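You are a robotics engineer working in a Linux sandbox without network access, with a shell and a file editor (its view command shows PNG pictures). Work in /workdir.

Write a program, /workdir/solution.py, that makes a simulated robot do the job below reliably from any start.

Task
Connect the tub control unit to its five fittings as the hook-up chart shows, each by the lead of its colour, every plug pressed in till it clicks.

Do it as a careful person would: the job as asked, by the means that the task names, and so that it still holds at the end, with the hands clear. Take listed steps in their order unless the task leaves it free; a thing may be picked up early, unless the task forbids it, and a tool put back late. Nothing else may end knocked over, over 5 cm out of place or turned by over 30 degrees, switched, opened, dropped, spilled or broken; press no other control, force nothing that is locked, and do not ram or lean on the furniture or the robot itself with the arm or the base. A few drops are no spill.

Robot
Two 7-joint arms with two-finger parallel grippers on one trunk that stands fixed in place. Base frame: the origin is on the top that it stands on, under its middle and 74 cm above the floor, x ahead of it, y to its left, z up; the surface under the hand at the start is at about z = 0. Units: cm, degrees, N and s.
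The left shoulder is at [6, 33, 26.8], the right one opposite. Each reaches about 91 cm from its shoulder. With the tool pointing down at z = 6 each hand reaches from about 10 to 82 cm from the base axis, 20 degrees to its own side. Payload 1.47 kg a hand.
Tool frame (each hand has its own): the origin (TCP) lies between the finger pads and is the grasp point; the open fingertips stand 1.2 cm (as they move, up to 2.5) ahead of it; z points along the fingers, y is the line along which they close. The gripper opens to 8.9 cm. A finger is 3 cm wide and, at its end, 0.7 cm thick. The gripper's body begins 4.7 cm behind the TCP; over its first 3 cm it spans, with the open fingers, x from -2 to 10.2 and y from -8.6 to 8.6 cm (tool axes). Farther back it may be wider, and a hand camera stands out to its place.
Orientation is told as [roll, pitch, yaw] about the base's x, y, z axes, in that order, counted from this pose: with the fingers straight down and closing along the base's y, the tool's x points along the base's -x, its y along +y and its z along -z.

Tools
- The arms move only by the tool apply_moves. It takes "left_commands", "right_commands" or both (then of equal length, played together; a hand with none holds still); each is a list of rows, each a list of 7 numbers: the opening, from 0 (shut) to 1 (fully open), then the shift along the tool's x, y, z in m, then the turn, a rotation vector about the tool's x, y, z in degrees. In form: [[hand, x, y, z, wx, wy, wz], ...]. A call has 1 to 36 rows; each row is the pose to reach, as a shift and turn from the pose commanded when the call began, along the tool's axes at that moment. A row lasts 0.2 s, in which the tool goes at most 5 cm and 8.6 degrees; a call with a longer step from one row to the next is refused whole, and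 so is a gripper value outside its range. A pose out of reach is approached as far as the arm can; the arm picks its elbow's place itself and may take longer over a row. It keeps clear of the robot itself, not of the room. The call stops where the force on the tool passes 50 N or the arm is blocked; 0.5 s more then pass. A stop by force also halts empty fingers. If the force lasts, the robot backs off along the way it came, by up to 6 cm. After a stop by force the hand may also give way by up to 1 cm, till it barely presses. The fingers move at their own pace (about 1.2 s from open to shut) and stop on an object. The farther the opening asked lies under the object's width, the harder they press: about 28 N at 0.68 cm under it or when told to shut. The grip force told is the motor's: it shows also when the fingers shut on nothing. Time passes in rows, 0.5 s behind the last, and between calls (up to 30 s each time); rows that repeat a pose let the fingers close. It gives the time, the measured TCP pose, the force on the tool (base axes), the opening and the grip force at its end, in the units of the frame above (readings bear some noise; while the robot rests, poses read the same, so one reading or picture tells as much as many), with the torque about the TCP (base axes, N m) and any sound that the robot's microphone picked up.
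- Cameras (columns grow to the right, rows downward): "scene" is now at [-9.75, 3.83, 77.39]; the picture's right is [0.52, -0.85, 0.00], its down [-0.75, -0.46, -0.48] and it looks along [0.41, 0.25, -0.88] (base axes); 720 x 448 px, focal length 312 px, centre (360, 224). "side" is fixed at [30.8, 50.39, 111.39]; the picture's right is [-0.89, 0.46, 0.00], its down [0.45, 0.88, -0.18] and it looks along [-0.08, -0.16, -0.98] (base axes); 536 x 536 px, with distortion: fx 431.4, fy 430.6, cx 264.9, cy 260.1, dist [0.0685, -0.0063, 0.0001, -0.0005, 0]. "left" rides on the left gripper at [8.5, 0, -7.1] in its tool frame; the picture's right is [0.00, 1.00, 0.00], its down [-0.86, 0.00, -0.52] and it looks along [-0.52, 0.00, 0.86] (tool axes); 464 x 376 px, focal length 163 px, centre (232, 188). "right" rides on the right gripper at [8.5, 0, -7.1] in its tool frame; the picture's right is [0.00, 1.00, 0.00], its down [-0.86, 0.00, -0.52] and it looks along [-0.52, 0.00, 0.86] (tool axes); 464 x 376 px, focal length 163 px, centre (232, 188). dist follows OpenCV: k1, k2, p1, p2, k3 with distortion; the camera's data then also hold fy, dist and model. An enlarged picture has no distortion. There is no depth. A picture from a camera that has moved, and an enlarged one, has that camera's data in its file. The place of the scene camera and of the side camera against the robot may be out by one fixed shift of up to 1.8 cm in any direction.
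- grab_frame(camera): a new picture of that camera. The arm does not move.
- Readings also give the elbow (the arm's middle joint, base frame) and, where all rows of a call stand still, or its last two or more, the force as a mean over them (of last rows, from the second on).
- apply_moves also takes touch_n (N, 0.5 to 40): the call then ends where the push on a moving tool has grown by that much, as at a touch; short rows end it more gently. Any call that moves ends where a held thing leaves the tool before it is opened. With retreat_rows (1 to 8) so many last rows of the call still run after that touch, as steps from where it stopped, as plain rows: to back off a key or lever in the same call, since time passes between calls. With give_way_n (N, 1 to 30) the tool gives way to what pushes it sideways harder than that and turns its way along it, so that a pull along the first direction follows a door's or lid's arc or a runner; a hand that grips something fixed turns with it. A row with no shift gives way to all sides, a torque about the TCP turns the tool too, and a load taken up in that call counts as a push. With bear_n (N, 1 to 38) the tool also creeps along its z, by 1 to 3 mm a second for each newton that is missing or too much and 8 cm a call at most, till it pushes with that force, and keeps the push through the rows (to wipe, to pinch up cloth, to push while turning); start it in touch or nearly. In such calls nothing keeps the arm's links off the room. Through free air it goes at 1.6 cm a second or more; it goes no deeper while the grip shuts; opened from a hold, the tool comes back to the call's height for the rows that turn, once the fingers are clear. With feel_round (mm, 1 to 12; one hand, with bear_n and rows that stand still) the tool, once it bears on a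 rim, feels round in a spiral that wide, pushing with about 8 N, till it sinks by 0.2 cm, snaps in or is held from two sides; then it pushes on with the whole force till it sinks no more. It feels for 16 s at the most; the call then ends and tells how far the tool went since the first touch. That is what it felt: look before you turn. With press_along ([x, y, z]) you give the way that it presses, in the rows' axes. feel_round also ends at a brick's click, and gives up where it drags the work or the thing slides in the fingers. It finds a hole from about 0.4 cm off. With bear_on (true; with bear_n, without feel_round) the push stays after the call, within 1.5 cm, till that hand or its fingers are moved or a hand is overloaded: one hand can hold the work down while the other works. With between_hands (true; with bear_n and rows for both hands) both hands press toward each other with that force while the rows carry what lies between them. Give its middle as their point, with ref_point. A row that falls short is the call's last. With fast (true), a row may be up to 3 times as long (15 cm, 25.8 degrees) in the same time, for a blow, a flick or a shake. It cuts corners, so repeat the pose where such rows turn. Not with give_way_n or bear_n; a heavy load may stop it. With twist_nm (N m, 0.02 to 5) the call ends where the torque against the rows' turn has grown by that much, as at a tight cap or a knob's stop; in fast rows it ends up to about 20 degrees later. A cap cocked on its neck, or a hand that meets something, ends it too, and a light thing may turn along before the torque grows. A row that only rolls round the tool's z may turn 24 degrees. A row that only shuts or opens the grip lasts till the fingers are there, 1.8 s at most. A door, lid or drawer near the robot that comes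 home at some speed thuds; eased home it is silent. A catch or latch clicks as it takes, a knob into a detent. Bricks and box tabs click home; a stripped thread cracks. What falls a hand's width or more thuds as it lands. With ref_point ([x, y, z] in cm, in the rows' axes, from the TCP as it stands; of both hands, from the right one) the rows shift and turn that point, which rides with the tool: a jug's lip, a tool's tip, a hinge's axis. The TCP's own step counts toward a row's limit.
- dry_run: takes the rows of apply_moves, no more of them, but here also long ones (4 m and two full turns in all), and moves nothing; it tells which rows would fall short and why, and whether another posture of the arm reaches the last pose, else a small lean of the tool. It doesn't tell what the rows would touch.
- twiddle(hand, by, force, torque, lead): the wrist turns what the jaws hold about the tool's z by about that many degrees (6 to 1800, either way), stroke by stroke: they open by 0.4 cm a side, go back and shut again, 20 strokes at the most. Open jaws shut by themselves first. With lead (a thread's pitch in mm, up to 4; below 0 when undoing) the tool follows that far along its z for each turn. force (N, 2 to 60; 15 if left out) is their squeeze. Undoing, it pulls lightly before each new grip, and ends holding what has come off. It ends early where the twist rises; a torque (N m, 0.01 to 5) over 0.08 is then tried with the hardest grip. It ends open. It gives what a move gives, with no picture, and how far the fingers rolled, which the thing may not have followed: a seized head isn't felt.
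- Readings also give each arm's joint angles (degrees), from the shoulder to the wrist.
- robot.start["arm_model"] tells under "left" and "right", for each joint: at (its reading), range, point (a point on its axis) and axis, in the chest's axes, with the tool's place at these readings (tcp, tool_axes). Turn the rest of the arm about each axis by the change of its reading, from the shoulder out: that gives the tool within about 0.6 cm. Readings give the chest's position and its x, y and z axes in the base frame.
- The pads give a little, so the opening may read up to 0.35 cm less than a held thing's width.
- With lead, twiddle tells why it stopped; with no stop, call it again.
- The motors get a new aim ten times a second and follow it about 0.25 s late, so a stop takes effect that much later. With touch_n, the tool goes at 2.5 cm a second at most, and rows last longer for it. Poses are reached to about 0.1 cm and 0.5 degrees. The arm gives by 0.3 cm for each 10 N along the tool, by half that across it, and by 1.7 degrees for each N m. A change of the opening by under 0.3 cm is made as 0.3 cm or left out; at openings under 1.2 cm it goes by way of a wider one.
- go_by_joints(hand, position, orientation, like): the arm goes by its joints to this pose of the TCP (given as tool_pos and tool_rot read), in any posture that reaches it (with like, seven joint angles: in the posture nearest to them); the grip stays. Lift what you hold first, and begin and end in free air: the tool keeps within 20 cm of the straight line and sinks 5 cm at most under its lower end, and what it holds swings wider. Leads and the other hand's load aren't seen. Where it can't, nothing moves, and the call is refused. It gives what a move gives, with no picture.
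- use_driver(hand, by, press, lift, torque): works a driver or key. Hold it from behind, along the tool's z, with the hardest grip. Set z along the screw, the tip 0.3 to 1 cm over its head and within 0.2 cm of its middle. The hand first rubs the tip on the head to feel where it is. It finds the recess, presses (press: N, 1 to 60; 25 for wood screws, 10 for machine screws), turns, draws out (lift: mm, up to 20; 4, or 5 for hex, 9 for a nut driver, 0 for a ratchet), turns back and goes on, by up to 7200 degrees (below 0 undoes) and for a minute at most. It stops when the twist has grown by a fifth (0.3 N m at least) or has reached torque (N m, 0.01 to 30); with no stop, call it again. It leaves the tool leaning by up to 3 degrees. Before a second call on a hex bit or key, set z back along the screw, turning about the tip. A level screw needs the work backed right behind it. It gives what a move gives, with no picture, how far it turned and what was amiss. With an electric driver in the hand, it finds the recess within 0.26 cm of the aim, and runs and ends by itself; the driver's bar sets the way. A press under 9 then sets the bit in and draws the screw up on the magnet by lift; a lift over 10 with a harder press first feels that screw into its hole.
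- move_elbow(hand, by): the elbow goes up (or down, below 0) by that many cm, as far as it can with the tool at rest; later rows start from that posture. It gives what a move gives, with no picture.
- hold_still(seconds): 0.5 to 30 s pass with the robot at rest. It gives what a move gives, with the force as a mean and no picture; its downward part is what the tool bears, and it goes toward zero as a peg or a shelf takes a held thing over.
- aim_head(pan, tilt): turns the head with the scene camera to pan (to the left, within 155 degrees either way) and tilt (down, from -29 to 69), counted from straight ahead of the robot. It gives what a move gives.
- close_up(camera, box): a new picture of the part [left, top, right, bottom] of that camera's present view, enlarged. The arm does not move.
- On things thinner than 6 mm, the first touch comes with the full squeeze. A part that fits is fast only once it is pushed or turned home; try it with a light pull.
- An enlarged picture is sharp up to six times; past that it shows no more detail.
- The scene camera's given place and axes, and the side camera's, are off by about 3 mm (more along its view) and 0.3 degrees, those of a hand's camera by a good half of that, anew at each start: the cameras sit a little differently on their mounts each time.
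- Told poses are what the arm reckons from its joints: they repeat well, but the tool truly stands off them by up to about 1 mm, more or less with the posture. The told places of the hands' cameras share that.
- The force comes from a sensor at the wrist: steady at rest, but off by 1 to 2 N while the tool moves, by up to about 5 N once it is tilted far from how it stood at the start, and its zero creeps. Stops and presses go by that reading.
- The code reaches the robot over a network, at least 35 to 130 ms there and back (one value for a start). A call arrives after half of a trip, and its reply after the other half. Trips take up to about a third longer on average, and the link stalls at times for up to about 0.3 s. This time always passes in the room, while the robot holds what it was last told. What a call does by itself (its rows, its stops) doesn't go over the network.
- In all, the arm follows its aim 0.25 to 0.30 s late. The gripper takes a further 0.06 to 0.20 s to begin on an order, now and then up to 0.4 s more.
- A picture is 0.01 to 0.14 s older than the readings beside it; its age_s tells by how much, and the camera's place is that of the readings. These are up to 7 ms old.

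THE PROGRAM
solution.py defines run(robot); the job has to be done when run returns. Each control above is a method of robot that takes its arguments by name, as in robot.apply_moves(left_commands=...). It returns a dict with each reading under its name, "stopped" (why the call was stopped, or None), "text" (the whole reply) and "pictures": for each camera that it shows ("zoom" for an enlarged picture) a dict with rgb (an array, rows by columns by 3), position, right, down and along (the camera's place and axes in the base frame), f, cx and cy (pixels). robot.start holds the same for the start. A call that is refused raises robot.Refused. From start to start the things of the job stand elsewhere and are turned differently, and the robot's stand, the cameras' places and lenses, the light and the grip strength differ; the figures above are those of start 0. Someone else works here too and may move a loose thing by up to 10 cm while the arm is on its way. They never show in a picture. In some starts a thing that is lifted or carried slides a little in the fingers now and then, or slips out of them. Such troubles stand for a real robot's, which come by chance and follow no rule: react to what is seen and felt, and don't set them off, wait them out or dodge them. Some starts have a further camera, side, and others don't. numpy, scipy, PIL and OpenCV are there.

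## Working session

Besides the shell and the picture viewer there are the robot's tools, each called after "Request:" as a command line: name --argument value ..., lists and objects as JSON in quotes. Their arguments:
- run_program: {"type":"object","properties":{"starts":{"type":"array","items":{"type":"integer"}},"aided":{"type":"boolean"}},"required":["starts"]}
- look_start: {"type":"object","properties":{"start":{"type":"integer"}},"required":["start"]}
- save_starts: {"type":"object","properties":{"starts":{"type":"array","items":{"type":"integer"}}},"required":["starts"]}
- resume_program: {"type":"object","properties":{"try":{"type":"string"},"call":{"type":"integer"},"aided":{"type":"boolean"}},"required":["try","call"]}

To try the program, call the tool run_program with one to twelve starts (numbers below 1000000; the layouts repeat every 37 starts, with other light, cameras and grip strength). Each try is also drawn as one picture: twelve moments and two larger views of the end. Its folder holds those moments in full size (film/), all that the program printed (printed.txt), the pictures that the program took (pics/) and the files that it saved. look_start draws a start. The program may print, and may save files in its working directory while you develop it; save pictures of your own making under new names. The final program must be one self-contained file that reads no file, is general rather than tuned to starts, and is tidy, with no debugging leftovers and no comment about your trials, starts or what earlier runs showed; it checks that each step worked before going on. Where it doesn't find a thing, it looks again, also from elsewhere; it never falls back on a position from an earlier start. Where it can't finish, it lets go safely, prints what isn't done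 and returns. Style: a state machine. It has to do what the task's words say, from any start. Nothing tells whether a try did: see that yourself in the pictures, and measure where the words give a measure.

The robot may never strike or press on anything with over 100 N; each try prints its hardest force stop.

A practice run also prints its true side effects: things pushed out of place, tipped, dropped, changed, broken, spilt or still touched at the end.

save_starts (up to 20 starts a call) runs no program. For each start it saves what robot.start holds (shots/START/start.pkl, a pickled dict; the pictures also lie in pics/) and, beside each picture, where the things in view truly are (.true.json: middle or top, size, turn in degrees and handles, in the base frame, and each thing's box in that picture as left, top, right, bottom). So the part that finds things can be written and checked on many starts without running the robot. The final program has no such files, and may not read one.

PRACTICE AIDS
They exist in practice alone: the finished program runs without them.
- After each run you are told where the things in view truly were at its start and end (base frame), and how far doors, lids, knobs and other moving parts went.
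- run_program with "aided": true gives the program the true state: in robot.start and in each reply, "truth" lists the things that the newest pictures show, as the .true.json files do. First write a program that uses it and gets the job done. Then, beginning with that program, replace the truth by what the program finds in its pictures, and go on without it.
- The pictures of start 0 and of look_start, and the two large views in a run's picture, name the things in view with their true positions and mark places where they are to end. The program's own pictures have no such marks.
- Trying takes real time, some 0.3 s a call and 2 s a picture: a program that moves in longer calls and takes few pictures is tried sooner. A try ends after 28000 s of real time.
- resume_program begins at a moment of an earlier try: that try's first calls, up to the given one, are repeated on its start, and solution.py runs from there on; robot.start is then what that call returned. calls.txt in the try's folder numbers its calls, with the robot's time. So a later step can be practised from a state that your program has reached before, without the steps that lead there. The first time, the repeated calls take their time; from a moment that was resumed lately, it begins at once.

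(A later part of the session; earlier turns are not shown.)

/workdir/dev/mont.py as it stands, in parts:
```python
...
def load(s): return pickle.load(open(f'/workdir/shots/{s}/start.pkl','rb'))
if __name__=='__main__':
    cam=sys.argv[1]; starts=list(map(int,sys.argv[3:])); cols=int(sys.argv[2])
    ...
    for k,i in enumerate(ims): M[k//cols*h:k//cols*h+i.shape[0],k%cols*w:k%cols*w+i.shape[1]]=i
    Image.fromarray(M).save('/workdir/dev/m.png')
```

View /workdir/dev/m1.png

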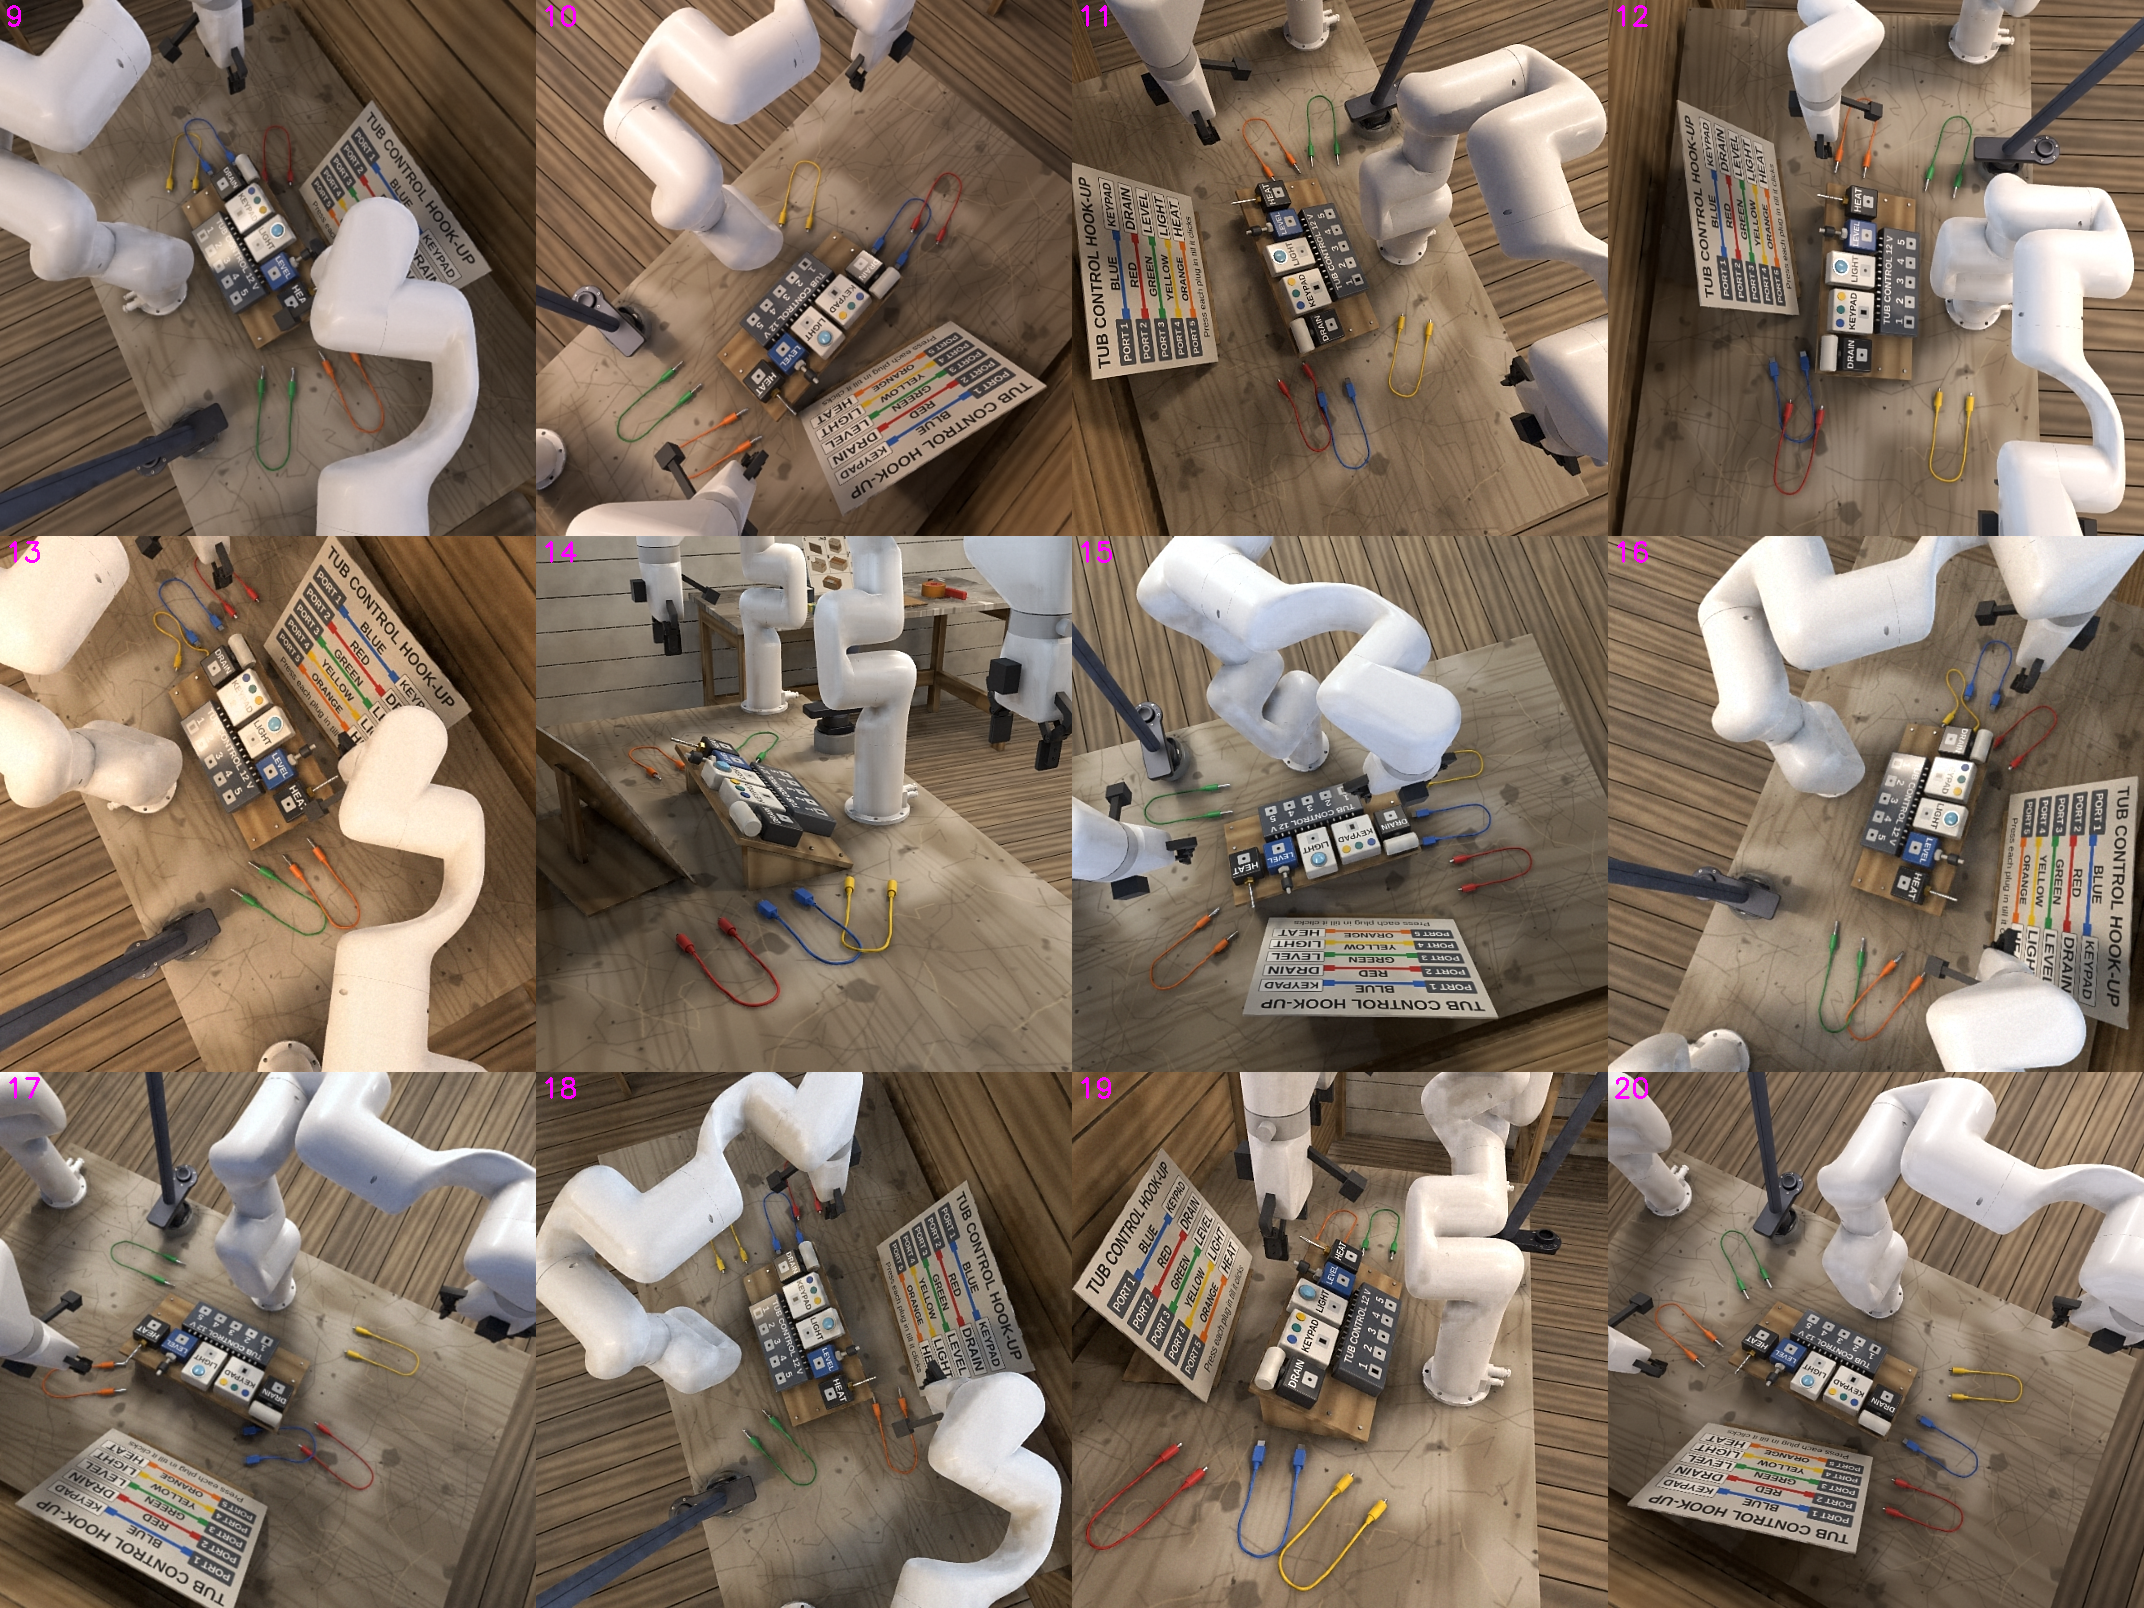

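View /workdir/dev/m2.png

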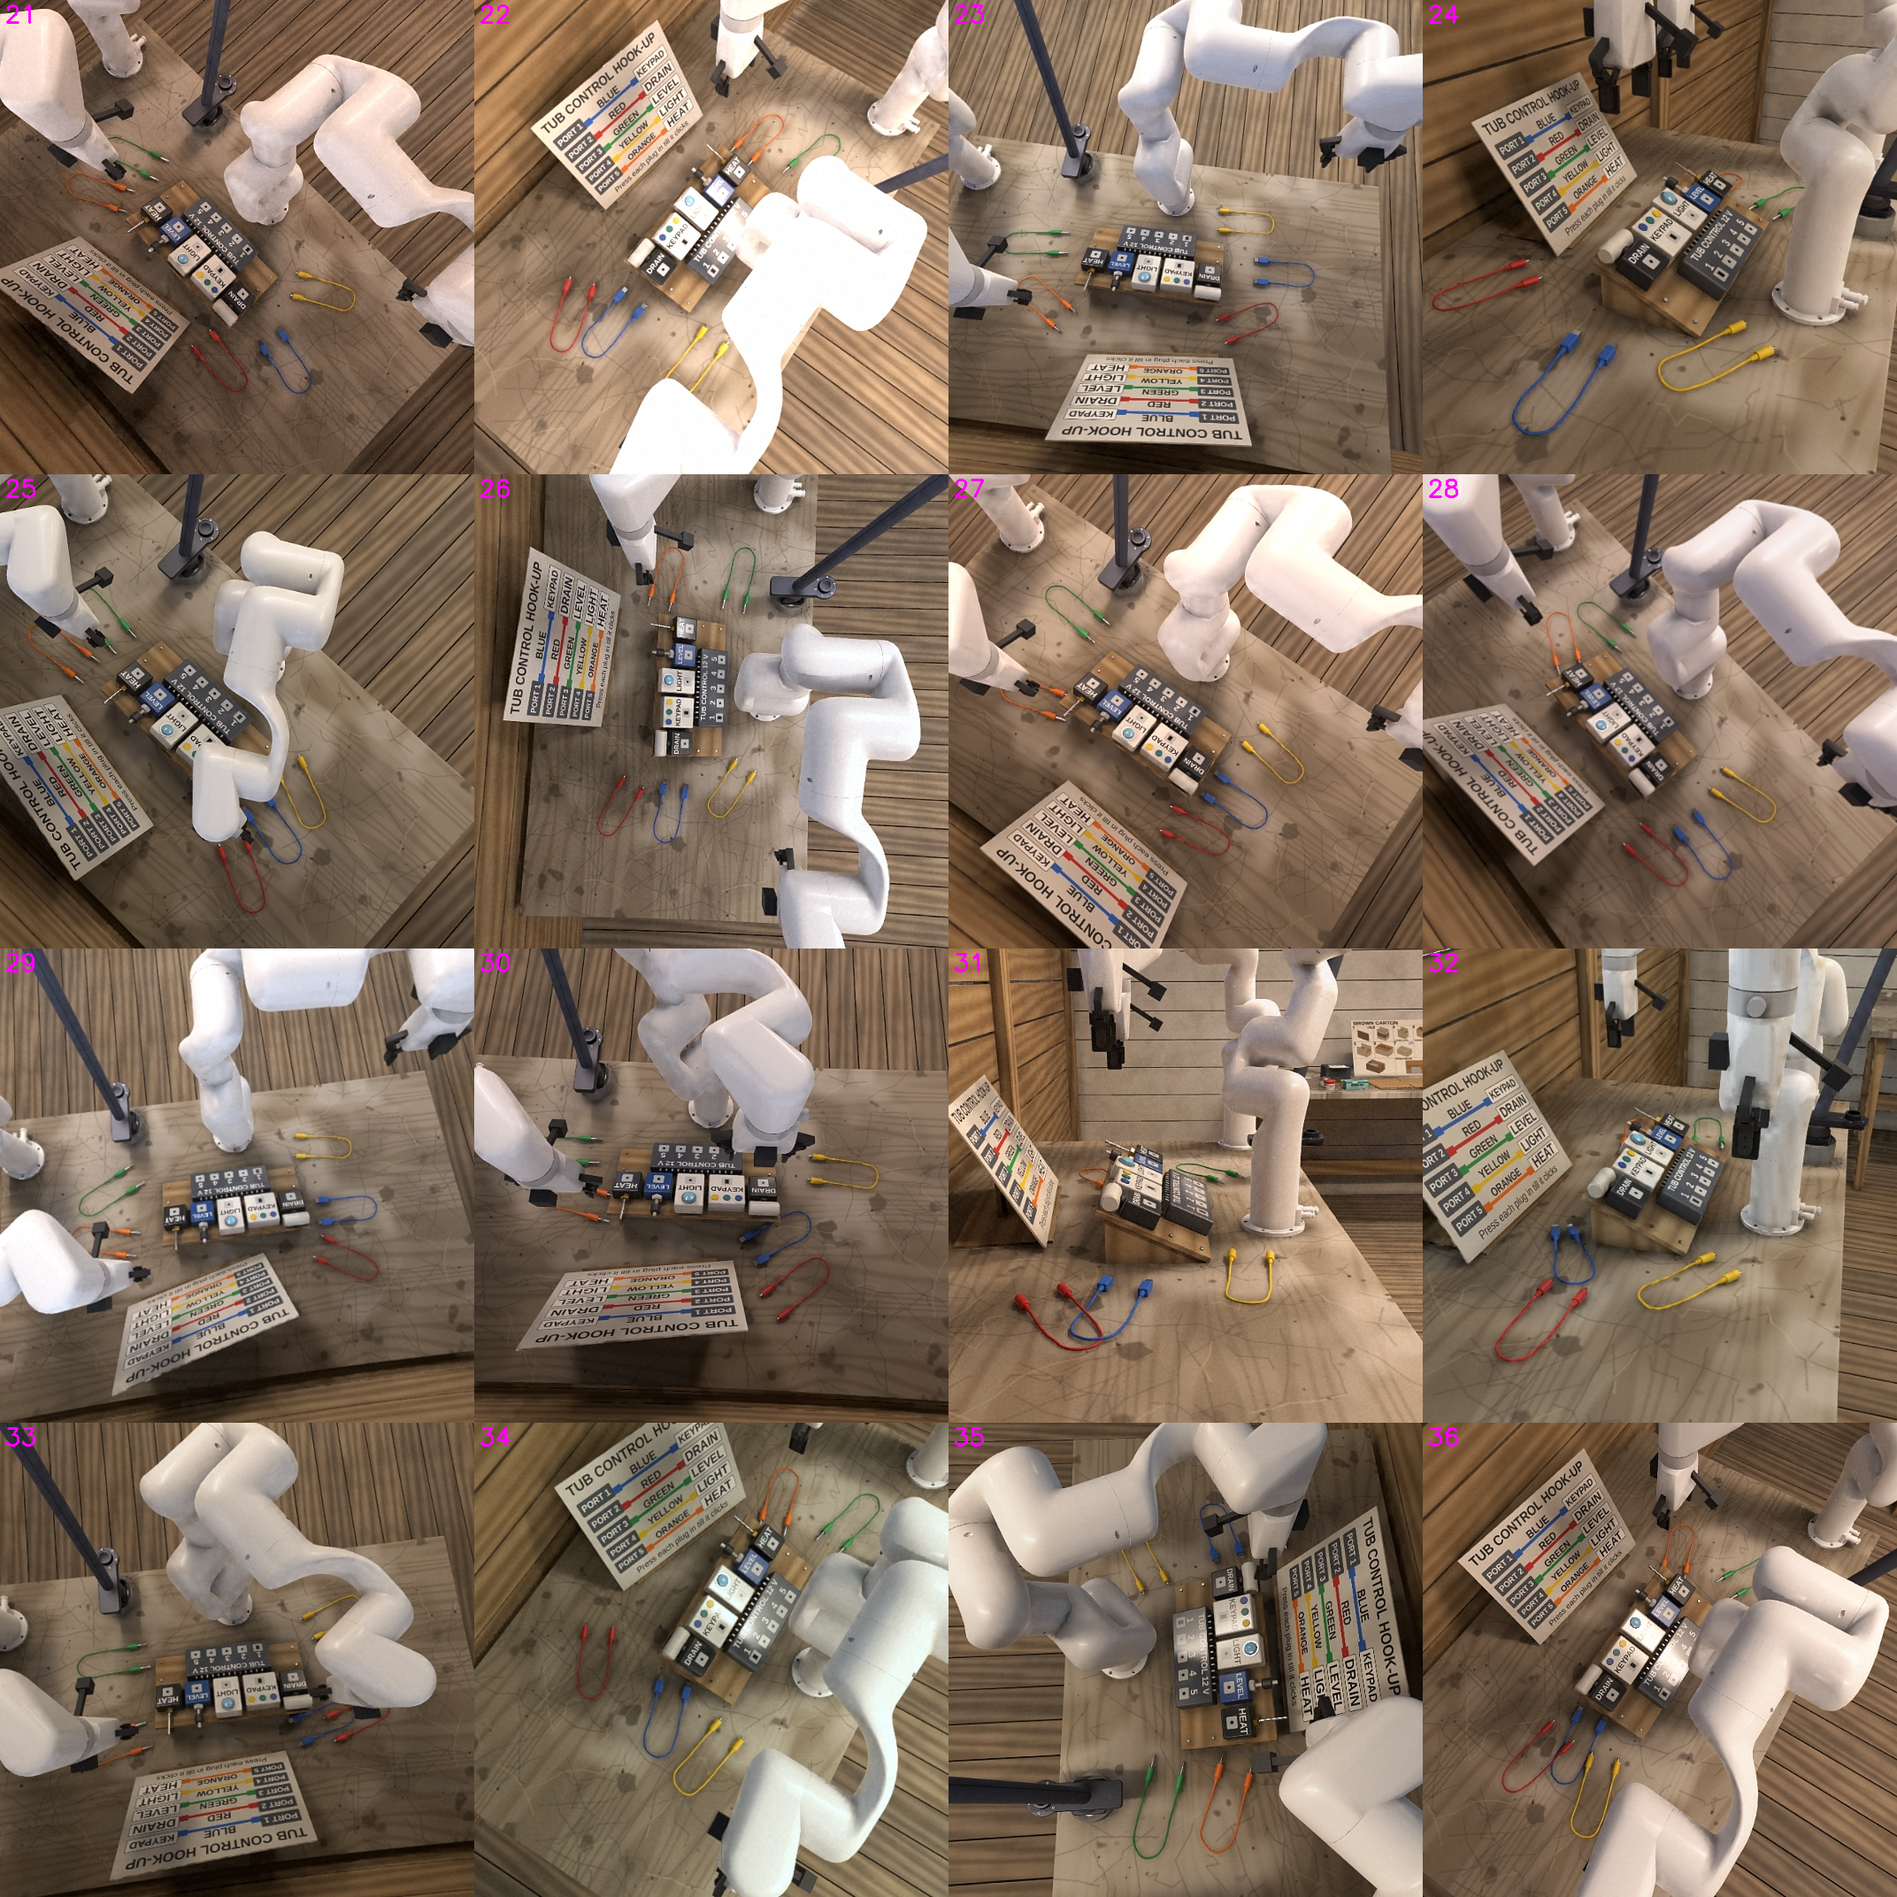

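```bash
cd /workdir; python3 - <<'E'
import sys; sys.path.insert(0,'/workdir/dev')
import json,glob
names=set()
for s in range(37):
    th={}
    for f in glob.glob(f'/workdir/shots/{s}/pics/*.true.json'):
        for t in json.load(open(f))['things']:
            th[(t['name'],tuple(t.get('centre',[])))]=t; names.add(t['name'])
    out=[]
    for c in ['yellow','blue','red','green','orange']:
        p=[t for k,t in th.items() if k[0]==c+' plug']
        out.append(c[0]+':'+' '.join('(%.0f,%.0f,%.1f|%d%s)'%(*t['centre'],t['yaw'],'' if t['tilt']==90 else '/%d'%t['tilt']) for t in p))
    print(s,' '.join(out))
print(names)
E
```

```text
0 y:(9,60,0.7|156) (15,57,0.7|156) b:(30,59,0.8|-178) (37,59,0.8|-178) r:(42,64,0.7|166) (48,62,0.7|166) g:(11,5,0.8|14) (18,7,0.8|14) o:(40,4,0.8|-4) (47,4,0.8|-4)
1 y:(15,61,0.7|161) (22,59,0.7|161) b:(31,60,0.8|169) (38,58,0.8|169) r:(53,46,0.7|-165) (59,48,0.7|-165) g:(11,0,0.8|-18) (17,-2,0.8|-18) o:(32,3,0.8|-34) (38,-0,0.8|-34)
2 y:(18,58,0.7|-147) (24,62,0.7|-147) b:(30,58,0.8|177) (37,58,0.8|177) r:(40,66,0.7|165) (46,64,0.7|165) g:(21,3,0.8|-27) (27,-0,0.8|-27) o:(32,-3,0.8|15) (39,-2,0.8|15)
3 y:(17,54,0.7|-145) (23,58,0.7|-145) b:(31,56,0.8|-179) (38,56,0.8|-179) r:(44,54,0.7|-160) (50,57,0.7|-160) g:(22,-3,0.8|21) (29,-1,0.8|21) o:(43,5,0.8|-14) (50,4,0.8|-14)
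4 y:(17,61,0.7|-148) b:(30,56,0.8|-173) (37,57,0.8|-173) r:(49,59,0.7|170) (56,58,0.7|170) g:(18,4,0.8|-27) (24,1,0.8|-27) o:(32,-0,0.8|-5) (38,-1,0.8|-5)
5 y:(9,63,0.7|142) (14,59,0.7|142) b:(31,61,0.8|-176) (38,62,0.8|-176) r:(42,60,0.7|176) (48,60,0.7|176) g:(21,-4,0.8|37) (26,0,0.8|37) o:(38,0,0.8|-6) (44,-1,0.8|-6)
6 y:(16,59,0.7|168) (23,57,0.7|168) b:(31,56,0.8|-176) (38,56,0.8|-176) r:(41,63,0.7|169) (48,62,0.7|169) g:(11,-3,0.8|38) (16,1,0.8|38) o:(33,-1,0.8|-19) (39,-3,0.8|-19)
7 y:(19,58,0.7|-163) (26,60,0.7|-163) b:(30,55,0.8|169) (37,53,0.8|169) r:(44,56,0.7|-180) (51,56,0.7|-180) g:(15,2,0.8|6) (22,3,0.8|6) o:(34,0,0.8|-26) (40,-3,0.8|-26)
8 y:(14,53,0.7|-146) (20,57,0.7|-146) b:(30,58,0.8|174) (37,58,0.8|174) r:(44,66,0.7|146) (49,62,0.7|146) g:(15,2,0.8|-36) (21,-2,0.8|-36) o:(46,16,0.8|-35) (51,12,0.8|-35)
9 y:(20,58,0.7|150) (26,55,0.7|149) b:(30,58,0.8|-177) (38,58,0.8|-178) r:(43,48,0.7|152) (49,45,0.7|152) g:(17,2,0.8|-32) (23,-1,0.8|-32) o:(32,-1,0.8|-4) (39,-1,0.8|-4)
10 y:(8,44,0.7|-149) (14,48,0.7|-149) b:(30,55,0.8|-172) (37,56,0.8|-172) r:(33,66,0.8|-164/88) (40,68,0.7|-164) g:(14,-0,0.8|-6) (21,-1,0.8|-6) o:(32,2,0.8|-18) (39,0,0.8|-18)
11 y:(9,56,0.7|145) (15,52,0.7|145) b:(32,61,0.8|175) (38,61,0.8|175) r:(39,54,0.7|-168) (46,55,0.7|-168) g:(12,5,0.8|-17) (18,3,0.8|-17) o:(24,3,0.8|11) (30,4,0.8|11)
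12 y:(7,55,0.7|174) (14,55,0.7|174) b:(43,48,0.8|-167) (50,50,0.8|-167) r:(39,59,0.7|171) (46,58,0.8|170) g:(10,5,0.8|-14) (16,4,0.8|-14) o:(31,1,0.8|-9) (38,-0,0.8|-9)
13 y:(25,57,0.7|145) (30,53,0.7|145) b:(31,60,0.8|-171) (37,61,0.8|-171) r:(42,63,0.7|-169) (48,64,0.7|-169) g:(14,1,0.8|30) (20,4,0.8|30) o:(26,2,0.7|11) (32,3,0.7|8)
14 y:(17,59,0.7|149) (23,56,0.7|153) b:(31,56,0.8|-166/89) (37,57,0.8|-164) r:(44,59,0.7|-167) (51,61,0.7|-167) g:(19,2,0.8|-38) (25,-3,0.8|-38) o:(36,-0,0.8|12) (43,1,0.8|12)
15 y:(17,59,0.7|175) (24,58,0.7|175) b:(30,56,0.8|174) (37,55,0.8|174) r:(43,61,0.7|176) (50,60,0.7|176) g:(10,9,0.8|-7) (17,8,0.8|-7) o:(40,1,0.8|24) (46,4,0.8|24)
16 y:(29,55,0.7|162) (35,53,0.7|161) b:(31,64,0.8|179) (38,63,0.8|178) r:(41,53,0.7|151) (47,50,0.7|151) g:(20,-2,0.7|9) (27,-4,0.7|12) o:(34,-3,0.8|-26/89) (40,-4,0.8|-23)
17 y:(6,59,0.7|-175) (13,60,0.7|-175) b:(42,45,0.8|-145) (48,49,0.8|-145) r:(33,61,0.7|169) (40,59,0.7|169) g:(11,5,0.8|3) (18,6,0.8|3) o:(43,6,0.8|32) (49,10,0.8|32)
18 y:(15,56,0.7|-176) (22,57,0.7|-176) b:(31,57,0.8|177) (38,56,0.8|177) r:(40,65,0.7|175) (46,64,0.7|175) g:(9,10,0.8|26) (15,13,0.8|26) o:(41,7,0.8|-7) (48,6,0.8|-7)
19 y:(16,62,0.7|152) (22,59,0.7|152) b:(30,56,0.8|-173) (37,57,0.8|-174) r:(45,63,0.7|151) (51,60,0.7|151) g:(23,-2,0.8|2) (30,-2,0.8|2) o:(35,0,0.8|-3) (42,0,0.8|-3)
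20 y:(15,60,0.7|-158) (22,63,0.7|-158) b:(31,58,0.8|174) (38,58,0.8|174) r:(47,59,0.7|-173) (54,60,0.7|-173) g:(15,3,0.8|-35) (21,-1,0.8|-35) o:(36,-1,0.8|-14) (43,-2,0.8|-14)
21 y:(14,56,0.7|-150) (19,59,0.7|-150) b:(30,64,0.8|169) (37,62,0.8|169) r:(45,50,0.7|177) (51,50,0.7|177) g:(20,-1,0.8|19) (26,1,0.8|19) o:(34,-1,0.8|28) (40,2,0.8|28)
22 y:(7,53,0.7|177) (14,53,0.7|177) b:(30,58,0.8|177) (37,58,0.8|177) r:(44,62,0.7|-157) (50,64,0.7|-157) g:(15,-0,0.8|-10) (21,-2,0.8|-10) o:(32,3,0.8|-5) (38,3,0.8|-5)
23 y:(8,50,0.7|-176) (15,50,0.7|-176) b:(23,63,0.8|-177) (30,64,0.8|-177) r:(42,53,0.7|-152) (48,56,0.7|-152) g:(23,-2,0.8|8) (30,-2,0.8|8) o:(46,6,0.8|-30) (51,3,0.8|-30)
24 y:(10,50,0.7|147) (15,46,0.7|147) b:(31,61,0.8|-178) (38,61,0.8|-178) r:(54,50,0.7|149) (60,47,0.7|149) g:(18,4,0.8|-19) (24,1,0.8|-19) o:(34,3,0.8|-5) (41,2,0.8|-5)
25 y:(18,58,0.7|158) (24,56,0.7|158) b:(30,59,0.8|168) (37,58,0.8|168) r:(42,62,0.7|153) (48,59,0.7|153) g:(23,0,0.8|-6) (30,-0,0.8|-6) o:(35,-2,0.8|7) (42,-1,0.8|7)
26 y:(10,57,0.7|149) (16,53,0.7|149) b:(30,62,0.8|170) (37,61,0.8|170) r:(44,63,0.7|151) (50,60,0.7|151) g:(14,2,0.8|-11) (20,1,0.8|-11) o:(37,2,0.8|-12) (44,1,0.8|-12)
27 y:(13,57,0.7|172) (20,56,0.7|172) b:(31,55,0.8|-180) (37,55,0.8|-180) r:(45,50,0.7|-169) (51,52,0.7|-169) g:(14,1,0.8|-5) (20,0,0.8|-5) o:(38,6,0.8|16) (44,7,0.8|17)
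28 y:(17,60,0.7|-164) (23,62,0.7|-164) b:(31,64,0.8|176) (38,63,0.8|176) r:(44,56,0.7|-171) (51,57,0.7|-171) g:(10,8,0.8|8) (17,9,0.8|8) o:(27,5,0.8|-24) (34,3,0.8|-24)
29 y:(10,55,0.7|172) (16,54,0.7|171) b:(31,58,0.8|178) (38,58,0.8|178) r:(44,58,0.7|148) (49,54,0.7|148) g:(14,-3,0.8|27) (20,0,0.8|27) o:(33,-2,0.8|-14) (40,-4,0.8|-14)
30 y:(20,63,0.7|175) (27,62,0.7|175) b:(42,44,0.8|-150) (48,48,0.8|-150) r:(56,49,0.7|-143) (61,53,0.7|-143) g:(17,0,0.8|0) (24,0,0.8|0) o:(32,6,0.8|-14) (39,4,0.8|-14)
31 y:(9,50,0.7|172) (16,49,0.7|172) b:(31,61,0.8|166) (37,60,0.8|164) r:(44,62,0.8|-149/88) (49,65,0.7|-149) g:(10,-1,0.8|38) (16,4,0.8|38) o:(37,4,0.8|31) (43,8,0.8|31)
32 y:(11,55,0.7|141) (16,51,0.7|141) b:(42,49,0.8|-138) (46,50,0.8|-156) r:(34,68,0.7|172) (41,67,0.7|172) g:(22,-0,0.8|12) (29,1,0.8|12) o:(39,5,0.8|16) (46,7,0.8|16)
33 y:(12,55,0.7|-159) (18,58,0.7|-159) b:(41,48,0.8|-165) (48,50,0.8|-165) r:(42,58,0.8|-164/88) (48,59,0.7|-164) g:(15,4,0.8|3) (22,4,0.8|3) o:(38,1,0.8|12) (45,3,0.8|12)
34 y:(14,58,0.7|170) (21,57,0.7|170) b:(31,54,0.8|-163) (37,56,0.8|-163) r:(54,50,0.7|-154) (60,53,0.7|-154) g:(15,-0,0.8|-13) (22,-2,0.8|-13) o:(31,1,0.8|16) (38,3,0.8|16)
35 y:(11,51,0.7|-157) (17,54,0.7|-157) b:(30,60,0.8|-167) (37,61,0.8|-167) r:(43,63,0.7|-180) (49,63,0.7|-180) g:(12,5,0.8|-17) (19,3,0.8|-17) o:(28,5,0.8|-20) (34,3,0.8|-20)
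36 y:(22,60,0.7|-162) (28,62,0.7|-162) b:(30,53,0.8|-171) (37,54,0.8|-172) r:(35,62,0.8|168) (42,61,0.7|169) g:(19,1,0.8|-27) (25,-2,0.8|-27) o:(36,2,0.8|21) (42,5,0.8|21)
{'orange plug', 'orange lead', 'yellow plug', 'blue lead', 'blue plug', 'red plug', 'yellow lead', 'hook-up chart', 'green plug', 'green lead', 'red lead'}
```

```bash
cd /workdir; cat > dev/lib.py <<'E'
import numpy as np, cv2, pickle
from scipy.spatial.transform import Rotation as Rot
R0=np.diag([-1.,1,-1])
def rot_of(rpy): return Rot.from_euler('xyz',rpy,degrees=True).as_matrix()@R0
def rpy_of(R): return Rot.from_matrix(R@R0.T).as_euler('xyz',degrees=True)
def unit(v): v=np.asarray(v,float); return v/np.linalg.norm(v)
class Bot:
    def __init__(s,robot):
        s.r=robot; s.last=robot.start; s.grip={'left':1.,'right':1.}; s.pics=[]
    def pose(s,h): return np.array(s.last[h+'_tool_pos'],float), rot_of(s.last[h+'_tool_rot'])
    def rows(s,h,p,R,step=4.5,turn=8.0,grip=None):
        p0,Ra=s.pose(h)
        if R is None: R=Ra
        if p is None: p=p0
        d=Ra.T@(np.asarray(p,float)-p0); w=Rot.from_matrix(Ra.T@R).as_rotvec(degrees=True)
        n=max(1,int(np.ceil(max(np.linalg.norm(d)/step,np.linalg.norm(w)/turn))))
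        g=s.grip[h] if grip is None else grip
        return [[g,*(d*k/n/100),*(w*k/n)] for k in range(1,n+1)]
    def move(s,h,p=None,R=None,grip=None,step=4.5,turn=8.0,hold=0,**kw):
        if grip is not None: s.grip[h]=grip
        rows=s.rows(h,p,R,step,turn); rows+= [rows[-1]]*hold
        rows=[[float(x) for x in r] for r in rows]
        s.last=s.r.apply_moves(**{h+'_commands':rows},**kw)
        return s.last
    def joints(s,h,p,R,like=None):
        kw={} if like is None else {'like':[float(x) for x in like]}
        s.last=s.r.go_by_joints(hand=h,position=[float(x) for x in p],orientation=[float(x) for x in rpy_of(R)],**kw)
        return s.last
    def show(s,h,tag=''):
        L=s.last
        print(tag,'t',L['t'],'pos',L[h+'_tool_pos'],'rot',L[h+'_tool_rot'],'F',L[h+'_wrist_force'],'w',L[h+'_gripper_width'],L[h+'_gripper_force'],'q',L[h+'_joint angles'],'stop',L['stopped'])
    def grab(s,c):
        r=s.r.grab_frame(camera=c); p=r['pictures'][c]; s.pics.append(p); return p
    def zoom(s,c,box):
        r=s.r.close_up(camera=c,box=[float(x) for x in box]); p=r['pictures']['zoom']; s.pics.append(p); return p
def project(pic,P):
    d=np.asarray(P,float)-pic['position']
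    z=d@pic['along']
    return np.stack([pic['cx']+pic['f']*(d@pic['right'])/z,pic['cy']+pic['f']*(d@pic['down'])/z],-1)
def ray(pic,uv):
    uv=np.asarray(uv,float)
    return pic['along']+((uv[...,0:1]-pic['cx'])*pic['right']+(uv[...,1:2]-pic['cy'])*pic['down'])/pic['f']
E
cat > solution.py <<'E'
import sys,os
sys.path.insert(0,'/workdir/dev')
from lib import *
def run(robot):
    print(os.getcwd(), os.listdir('.'))
    b=Bot(robot)
    r=b.move('right',[36,18,30],rot_of([0,0,0])); print(r['text']); print(r.keys(), r['pictures'].keys())
    p=b.grab('right')
    r=robot.close_up(camera='right',box=[200,0,464,214]); print(r['text']); print(r.keys()); print({k:(v.shape if k=='rgb' else v) for k,v in r['pictures']['zoom'].items()})
    b.move('right',[36,26,24],rot_of([0,0,0])); b.show('right')
    p=b.grab('right')
    for P in ([23,37,7],[23,30,7],[33,34,12]):
        u,v=project(p,P); b.zoom('right',[u-50,max(0,v-40),u+50,max(0,v-40)+80])
    b.move('right',[22,4,12],rot_of([0,0,0])); b.show('right')
    p=b.grab('right')
    u,v=project(p,[17.5,6.8,.8]); b.zoom('right',[u-50,v-40,u+50,v+40])
    b.move('right',[30,-10,30],rot_of([0,0,0])); b.show('right')
    b.move('left',[35,60,12],rot_of([0,0,0])); b.show('left')
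    p=b.grab('left')
    for P in ([30,59,.8],[36.8,59.3,.8],[41.7,63.5,.7]):
        u,v=project(p,P); b.zoom('left',[u-40,v-32,u+40,v+32])
    b.move('left',[20,60,12],rot_of([0,0,0])); b.show('left')
    p=b.grab('left')
    u,v=project(p,[14.8,57.1,.8]); b.zoom('left',[u-50,v-40,u+50,v+40])
    pickle.dump(b.pics,open('pics.pkl','wb'))
E
```

```text
(no output)
```

Request:
run_program --starts '[0]'

```text
start 0: the program ran to its end; ended at 14 s after 20 calls; force stops 0; side effects: none; picture: runs/003_start0/film.png
truly, at the start (base frame, cm): red lead middle [47.4, 72.2, 0.3]; red plug middle [41.7, 63.5, 0.7], turned 166.0 degrees; red plug middle [48.2, 61.8, 0.7], turned 166.0 degrees; blue lead middle [33.0, 69.2, 0.3]; blue plug middle [30.0, 59.0, 0.8], turned -178.0 degrees; blue plug middle [36.8, 59.3, 0.8], turned -178.0 degrees; yellow lead middle [15.7, 67.5, 0.3]; yellow plug middle [8.6, 59.8, 0.7], turned 156.0 degrees; yellow plug middle [14.8, 57.1, 0.7], turned 156.0 degrees; green lead middle [16.9, -4.7, 0.3]; green plug middle [10.9, 5.1, 0.8], turned 14.0 degrees; green plug middle [17.5, 6.8, 0.8], turned 14.0 degrees; orange lead middle [42.8, -7.1, 0.3]; orange plug middle [40.3, 4.0, 0.8], turned -4.0 degrees; orange plug middle [47.1, 3.5, 0.8], turned -4.0 degrees; hook-up chart middle [60.0, 30.8, 13.4], turned -97.0 degrees
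truly, at the end (base frame, cm): red lead middle [47.4, 72.2, 0.3]; red plug middle [41.7, 63.5, 0.7], turned 166.0 degrees; red plug middle [48.2, 61.8, 0.7], turned 166.0 degrees; blue lead middle [33.0, 69.2, 0.3]; blue plug middle [30.0, 59.0, 0.8], turned -178.0 degrees; blue plug middle [36.8, 59.3, 0.8], turned -178.0 degrees; yellow lead middle [15.7, 67.5, 0.3]; yellow plug middle [8.6, 59.8, 0.7], turned 156.0 degrees; yellow plug middle [14.8, 57.1, 0.7], turned 156.0 degrees; green lead middle [16.9, -4.7, 0.3]; green plug middle [10.9, 5.1, 0.8], turned 14.0 degrees; green plug middle [17.5, 6.8, 0.8], turned 14.0 degrees; orange lead middle [42.8, -7.1, 0.3]; orange plug middle [40.3, 4.0, 0.8], turned -4.0 degrees; orange plug middle [47.1, 3.5, 0.8], turned -4.0 degrees
/workdir/runs/003_start0 ['.link', 'solution.py', 'printed.txt', 'pics']
t: 1.4
left_tool_pos: [6.82, 73.05, 34.17]
left_tool_rot: [0.0, 0.0, 0.0]
left_wrist_force: [0.1, -0.1, 0.0]
left_moment: [0.01, 0.02, 0.0]
left_gripper_width: 8.88
left_gripper_force: 0.0
left_joint angles: [-86.8, -15.2, -1.7, 114.0, -0.5, 81.1, 91.6]
left_elbow: [5.7, 30.42, 56.51]
right_tool_pos: [36.0, 18.06, 30.1]
right_tool_rot: [-0.1, 0.0, 0.0]
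right_wrist_force: [0.0, 0.1, -0.1]
right_moment: [0.01, -0.02, 0.0]
right_gripper_width: 8.88
right_gripper_force: 0.2
right_joint angles: [52.1, 24.2, 10.3, 73.3, -4.3, 82.9, -118.0]
right_elbow: [15.49, -19.2, 51.39]
right joints allow a turn about the tool's z of: [310.0, -60.0]
chest position: [0.0, -0.01, 26.8]
chest axes: [[1.0, 0.0, 0.0], [0.0, 1.0, 0.0], [0.0, 0.0, 1.0]]
head pan, tilt: [31.5, 61.6]
dict_keys(['stopped', 'text', 't', 'left_tool_pos', 'left_tool_rot', 'left_wrist_force', 'left_moment', 'left_gripper_width', 'left_gripper_force', 'left_joint angles', 'left_elbow', 'right_tool_pos', 'right_tool_rot', 'right_wrist_force', 'right_moment', 'right_gripper_width', 'right_gripper_force', 'right_joint angles', 'right_elbow', "right joints allow a turn about the tool's z of", 'chest position', 'chest axes', 'head pan, tilt', 'pictures']) dict_keys([])
1.76 times; it has an f, cx and cy of its own
dict_keys(['stopped', 'text', '1.76 times; it has an f, cx and cy of its own', 'pictures'])
{'position': array([27.41, 18.05, 37.06]), 'right': array([-0.0013,  1.    , -0.0013]), 'down': array([0.8561, 0.0017, 0.5168]), 'along': array([ 5.168e-01, -4.000e-04, -8.561e-01]), 'f': 286.8, 'cx': 56.4, 'cy': 330.3, 'age_s': 0.044, 'rgb': (376, 464, 3)}
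 t 2.9 pos [35.96, 25.96, 23.95] rot [-0.1, 0.0, 0.0] F [-0.2, 0.3, 0.3] w 8.88 0.0 q [57.4, 42.8, 10.8, 54.1, -7.4, 83.7, -113.8] stop None
 t 5.4 pos [22.0, 3.99, 11.87] rot [0.1, -0.1, 0.0] F [-0.1, 0.1, 0.0] w 8.88 0.0 q [50.9, -3.3, 15.8, 140.3, 1.2, 42.7, -114.3] stop None
 t 7.6 pos [30.07, -10.03, 29.94] rot [0.2, 0.0, 0.0] F [0.0, -0.1, 0.0] w 8.88 0.1 q [46.9, -28.8, -2.6, 132.2, -1.2, 76.5, -135.2] stop None
 t 10.8 pos [34.86, 60.05, 11.95] rot [0.0, 0.0, 0.0] F [-0.2, 0.4, -0.1] w 8.88 0.0 q [-68.4, -4.9, 25.3, 141.5, 3.1, 43.0, 134.5] stop None
 t 13.5 pos [20.17, 59.99, 12.06] rot [0.0, 0.0, 0.0] F [0.1, 0.2, -0.3] w 8.88 0.1 q [-75.5, -23.6, 13.9, 158.5, 7.8, 44.7, 111.7] stop None
```

```bash
cd /workdir; ls runs/003_start0 runs/003_start0/pics; cat runs/003_start0/calls.txt | head -30; cat > dev/mp.py <<'E'
import pickle,sys,numpy as np,cv2
from PIL import Image
def montage(ims,cols,path='/workdir/dev/m.png',labels=None,scale=1):
    ims=[cv2.resize(i,None,fx=scale,fy=scale,interpolation=cv2.INTER_AREA if scale<1 else cv2.INTER_CUBIC) if scale!=1 else i.copy() for i in ims]
    h=max(i.shape[0] for i in ims); w=max(i.shape[1] for i in ims)
    rows=(len(ims)+cols-1)//cols
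    M=np.zeros((rows*h,cols*w,3),np.uint8)
    for k,i in enumerate(ims):
        if i.ndim==2: i=np.dstack([i]*3)
        i=np.ascontiguousarray(i)
        cv2.putText(i,str(labels[k] if labels is not None else k),(4,16),0,0.55,(255,0,255),2)
        M[k//cols*h:k//cols*h+i.shape[0],k%cols*w:k%cols*w+i.shape[1]]=i
    Image.fromarray(M).save(path)
if __name__=='__main__':
    P=pickle.load(open(sys.argv[1]+'/pics.pkl','rb'))
    idx=list(map(int,sys.argv[3:])) or list(range(len(P)))
    montage([P[i]['rgb'] for i in idx],int(sys.argv[2]),labels=idx)
E
python3 dev/mp.py runs/003_start0 4
```

```text
runs/003_start0:
calls.txt
film
film.png
pics
pics.pkl
printed.txt
solution.py

runs/003_start0/pics:
000_left.json
000_left.png
000_right.json
000_right.png
000_scene.json
000_scene.png
000_side.json
000_side.png
002_right.json
002_right.png
003_zoom.json
003_zoom.png
005_right.json
005_right.png
006_zoom.json
006_zoom.png
007_zoom.json
007_zoom.png
008_zoom.json
008_zoom.png
011_right.json
011_right.png
012_zoom.json
012_zoom.png
016_left.json
016_left.png
017_zoom.json
017_zoom.png
018_zoom.json
018_zoom.png
019_zoom.json
019_zoom.png
021_left.json
021_left.png
022_zoom.json
022_zoom.png
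1 1.4 s apply_moves
2 1.5 s grab_frame
3 1.7 s close_up
4 2.9 s apply_moves
5 3.0 s grab_frame
6 3.1 s close_up
7 3.2 s close_up
8 3.3 s close_up
9 5.4 s apply_moves
10 5.6 s grab_frame
11 5.7 s close_up
12 7.6 s apply_moves
13 10.8 s apply_moves
14 10.9 s grab_frame
15 11.0 s close_up
16 11.1 s close_up
17 11.2 s close_up
18 13.5 s apply_moves
19 13.6 s grab_frame
20 13.7 s close_up
```

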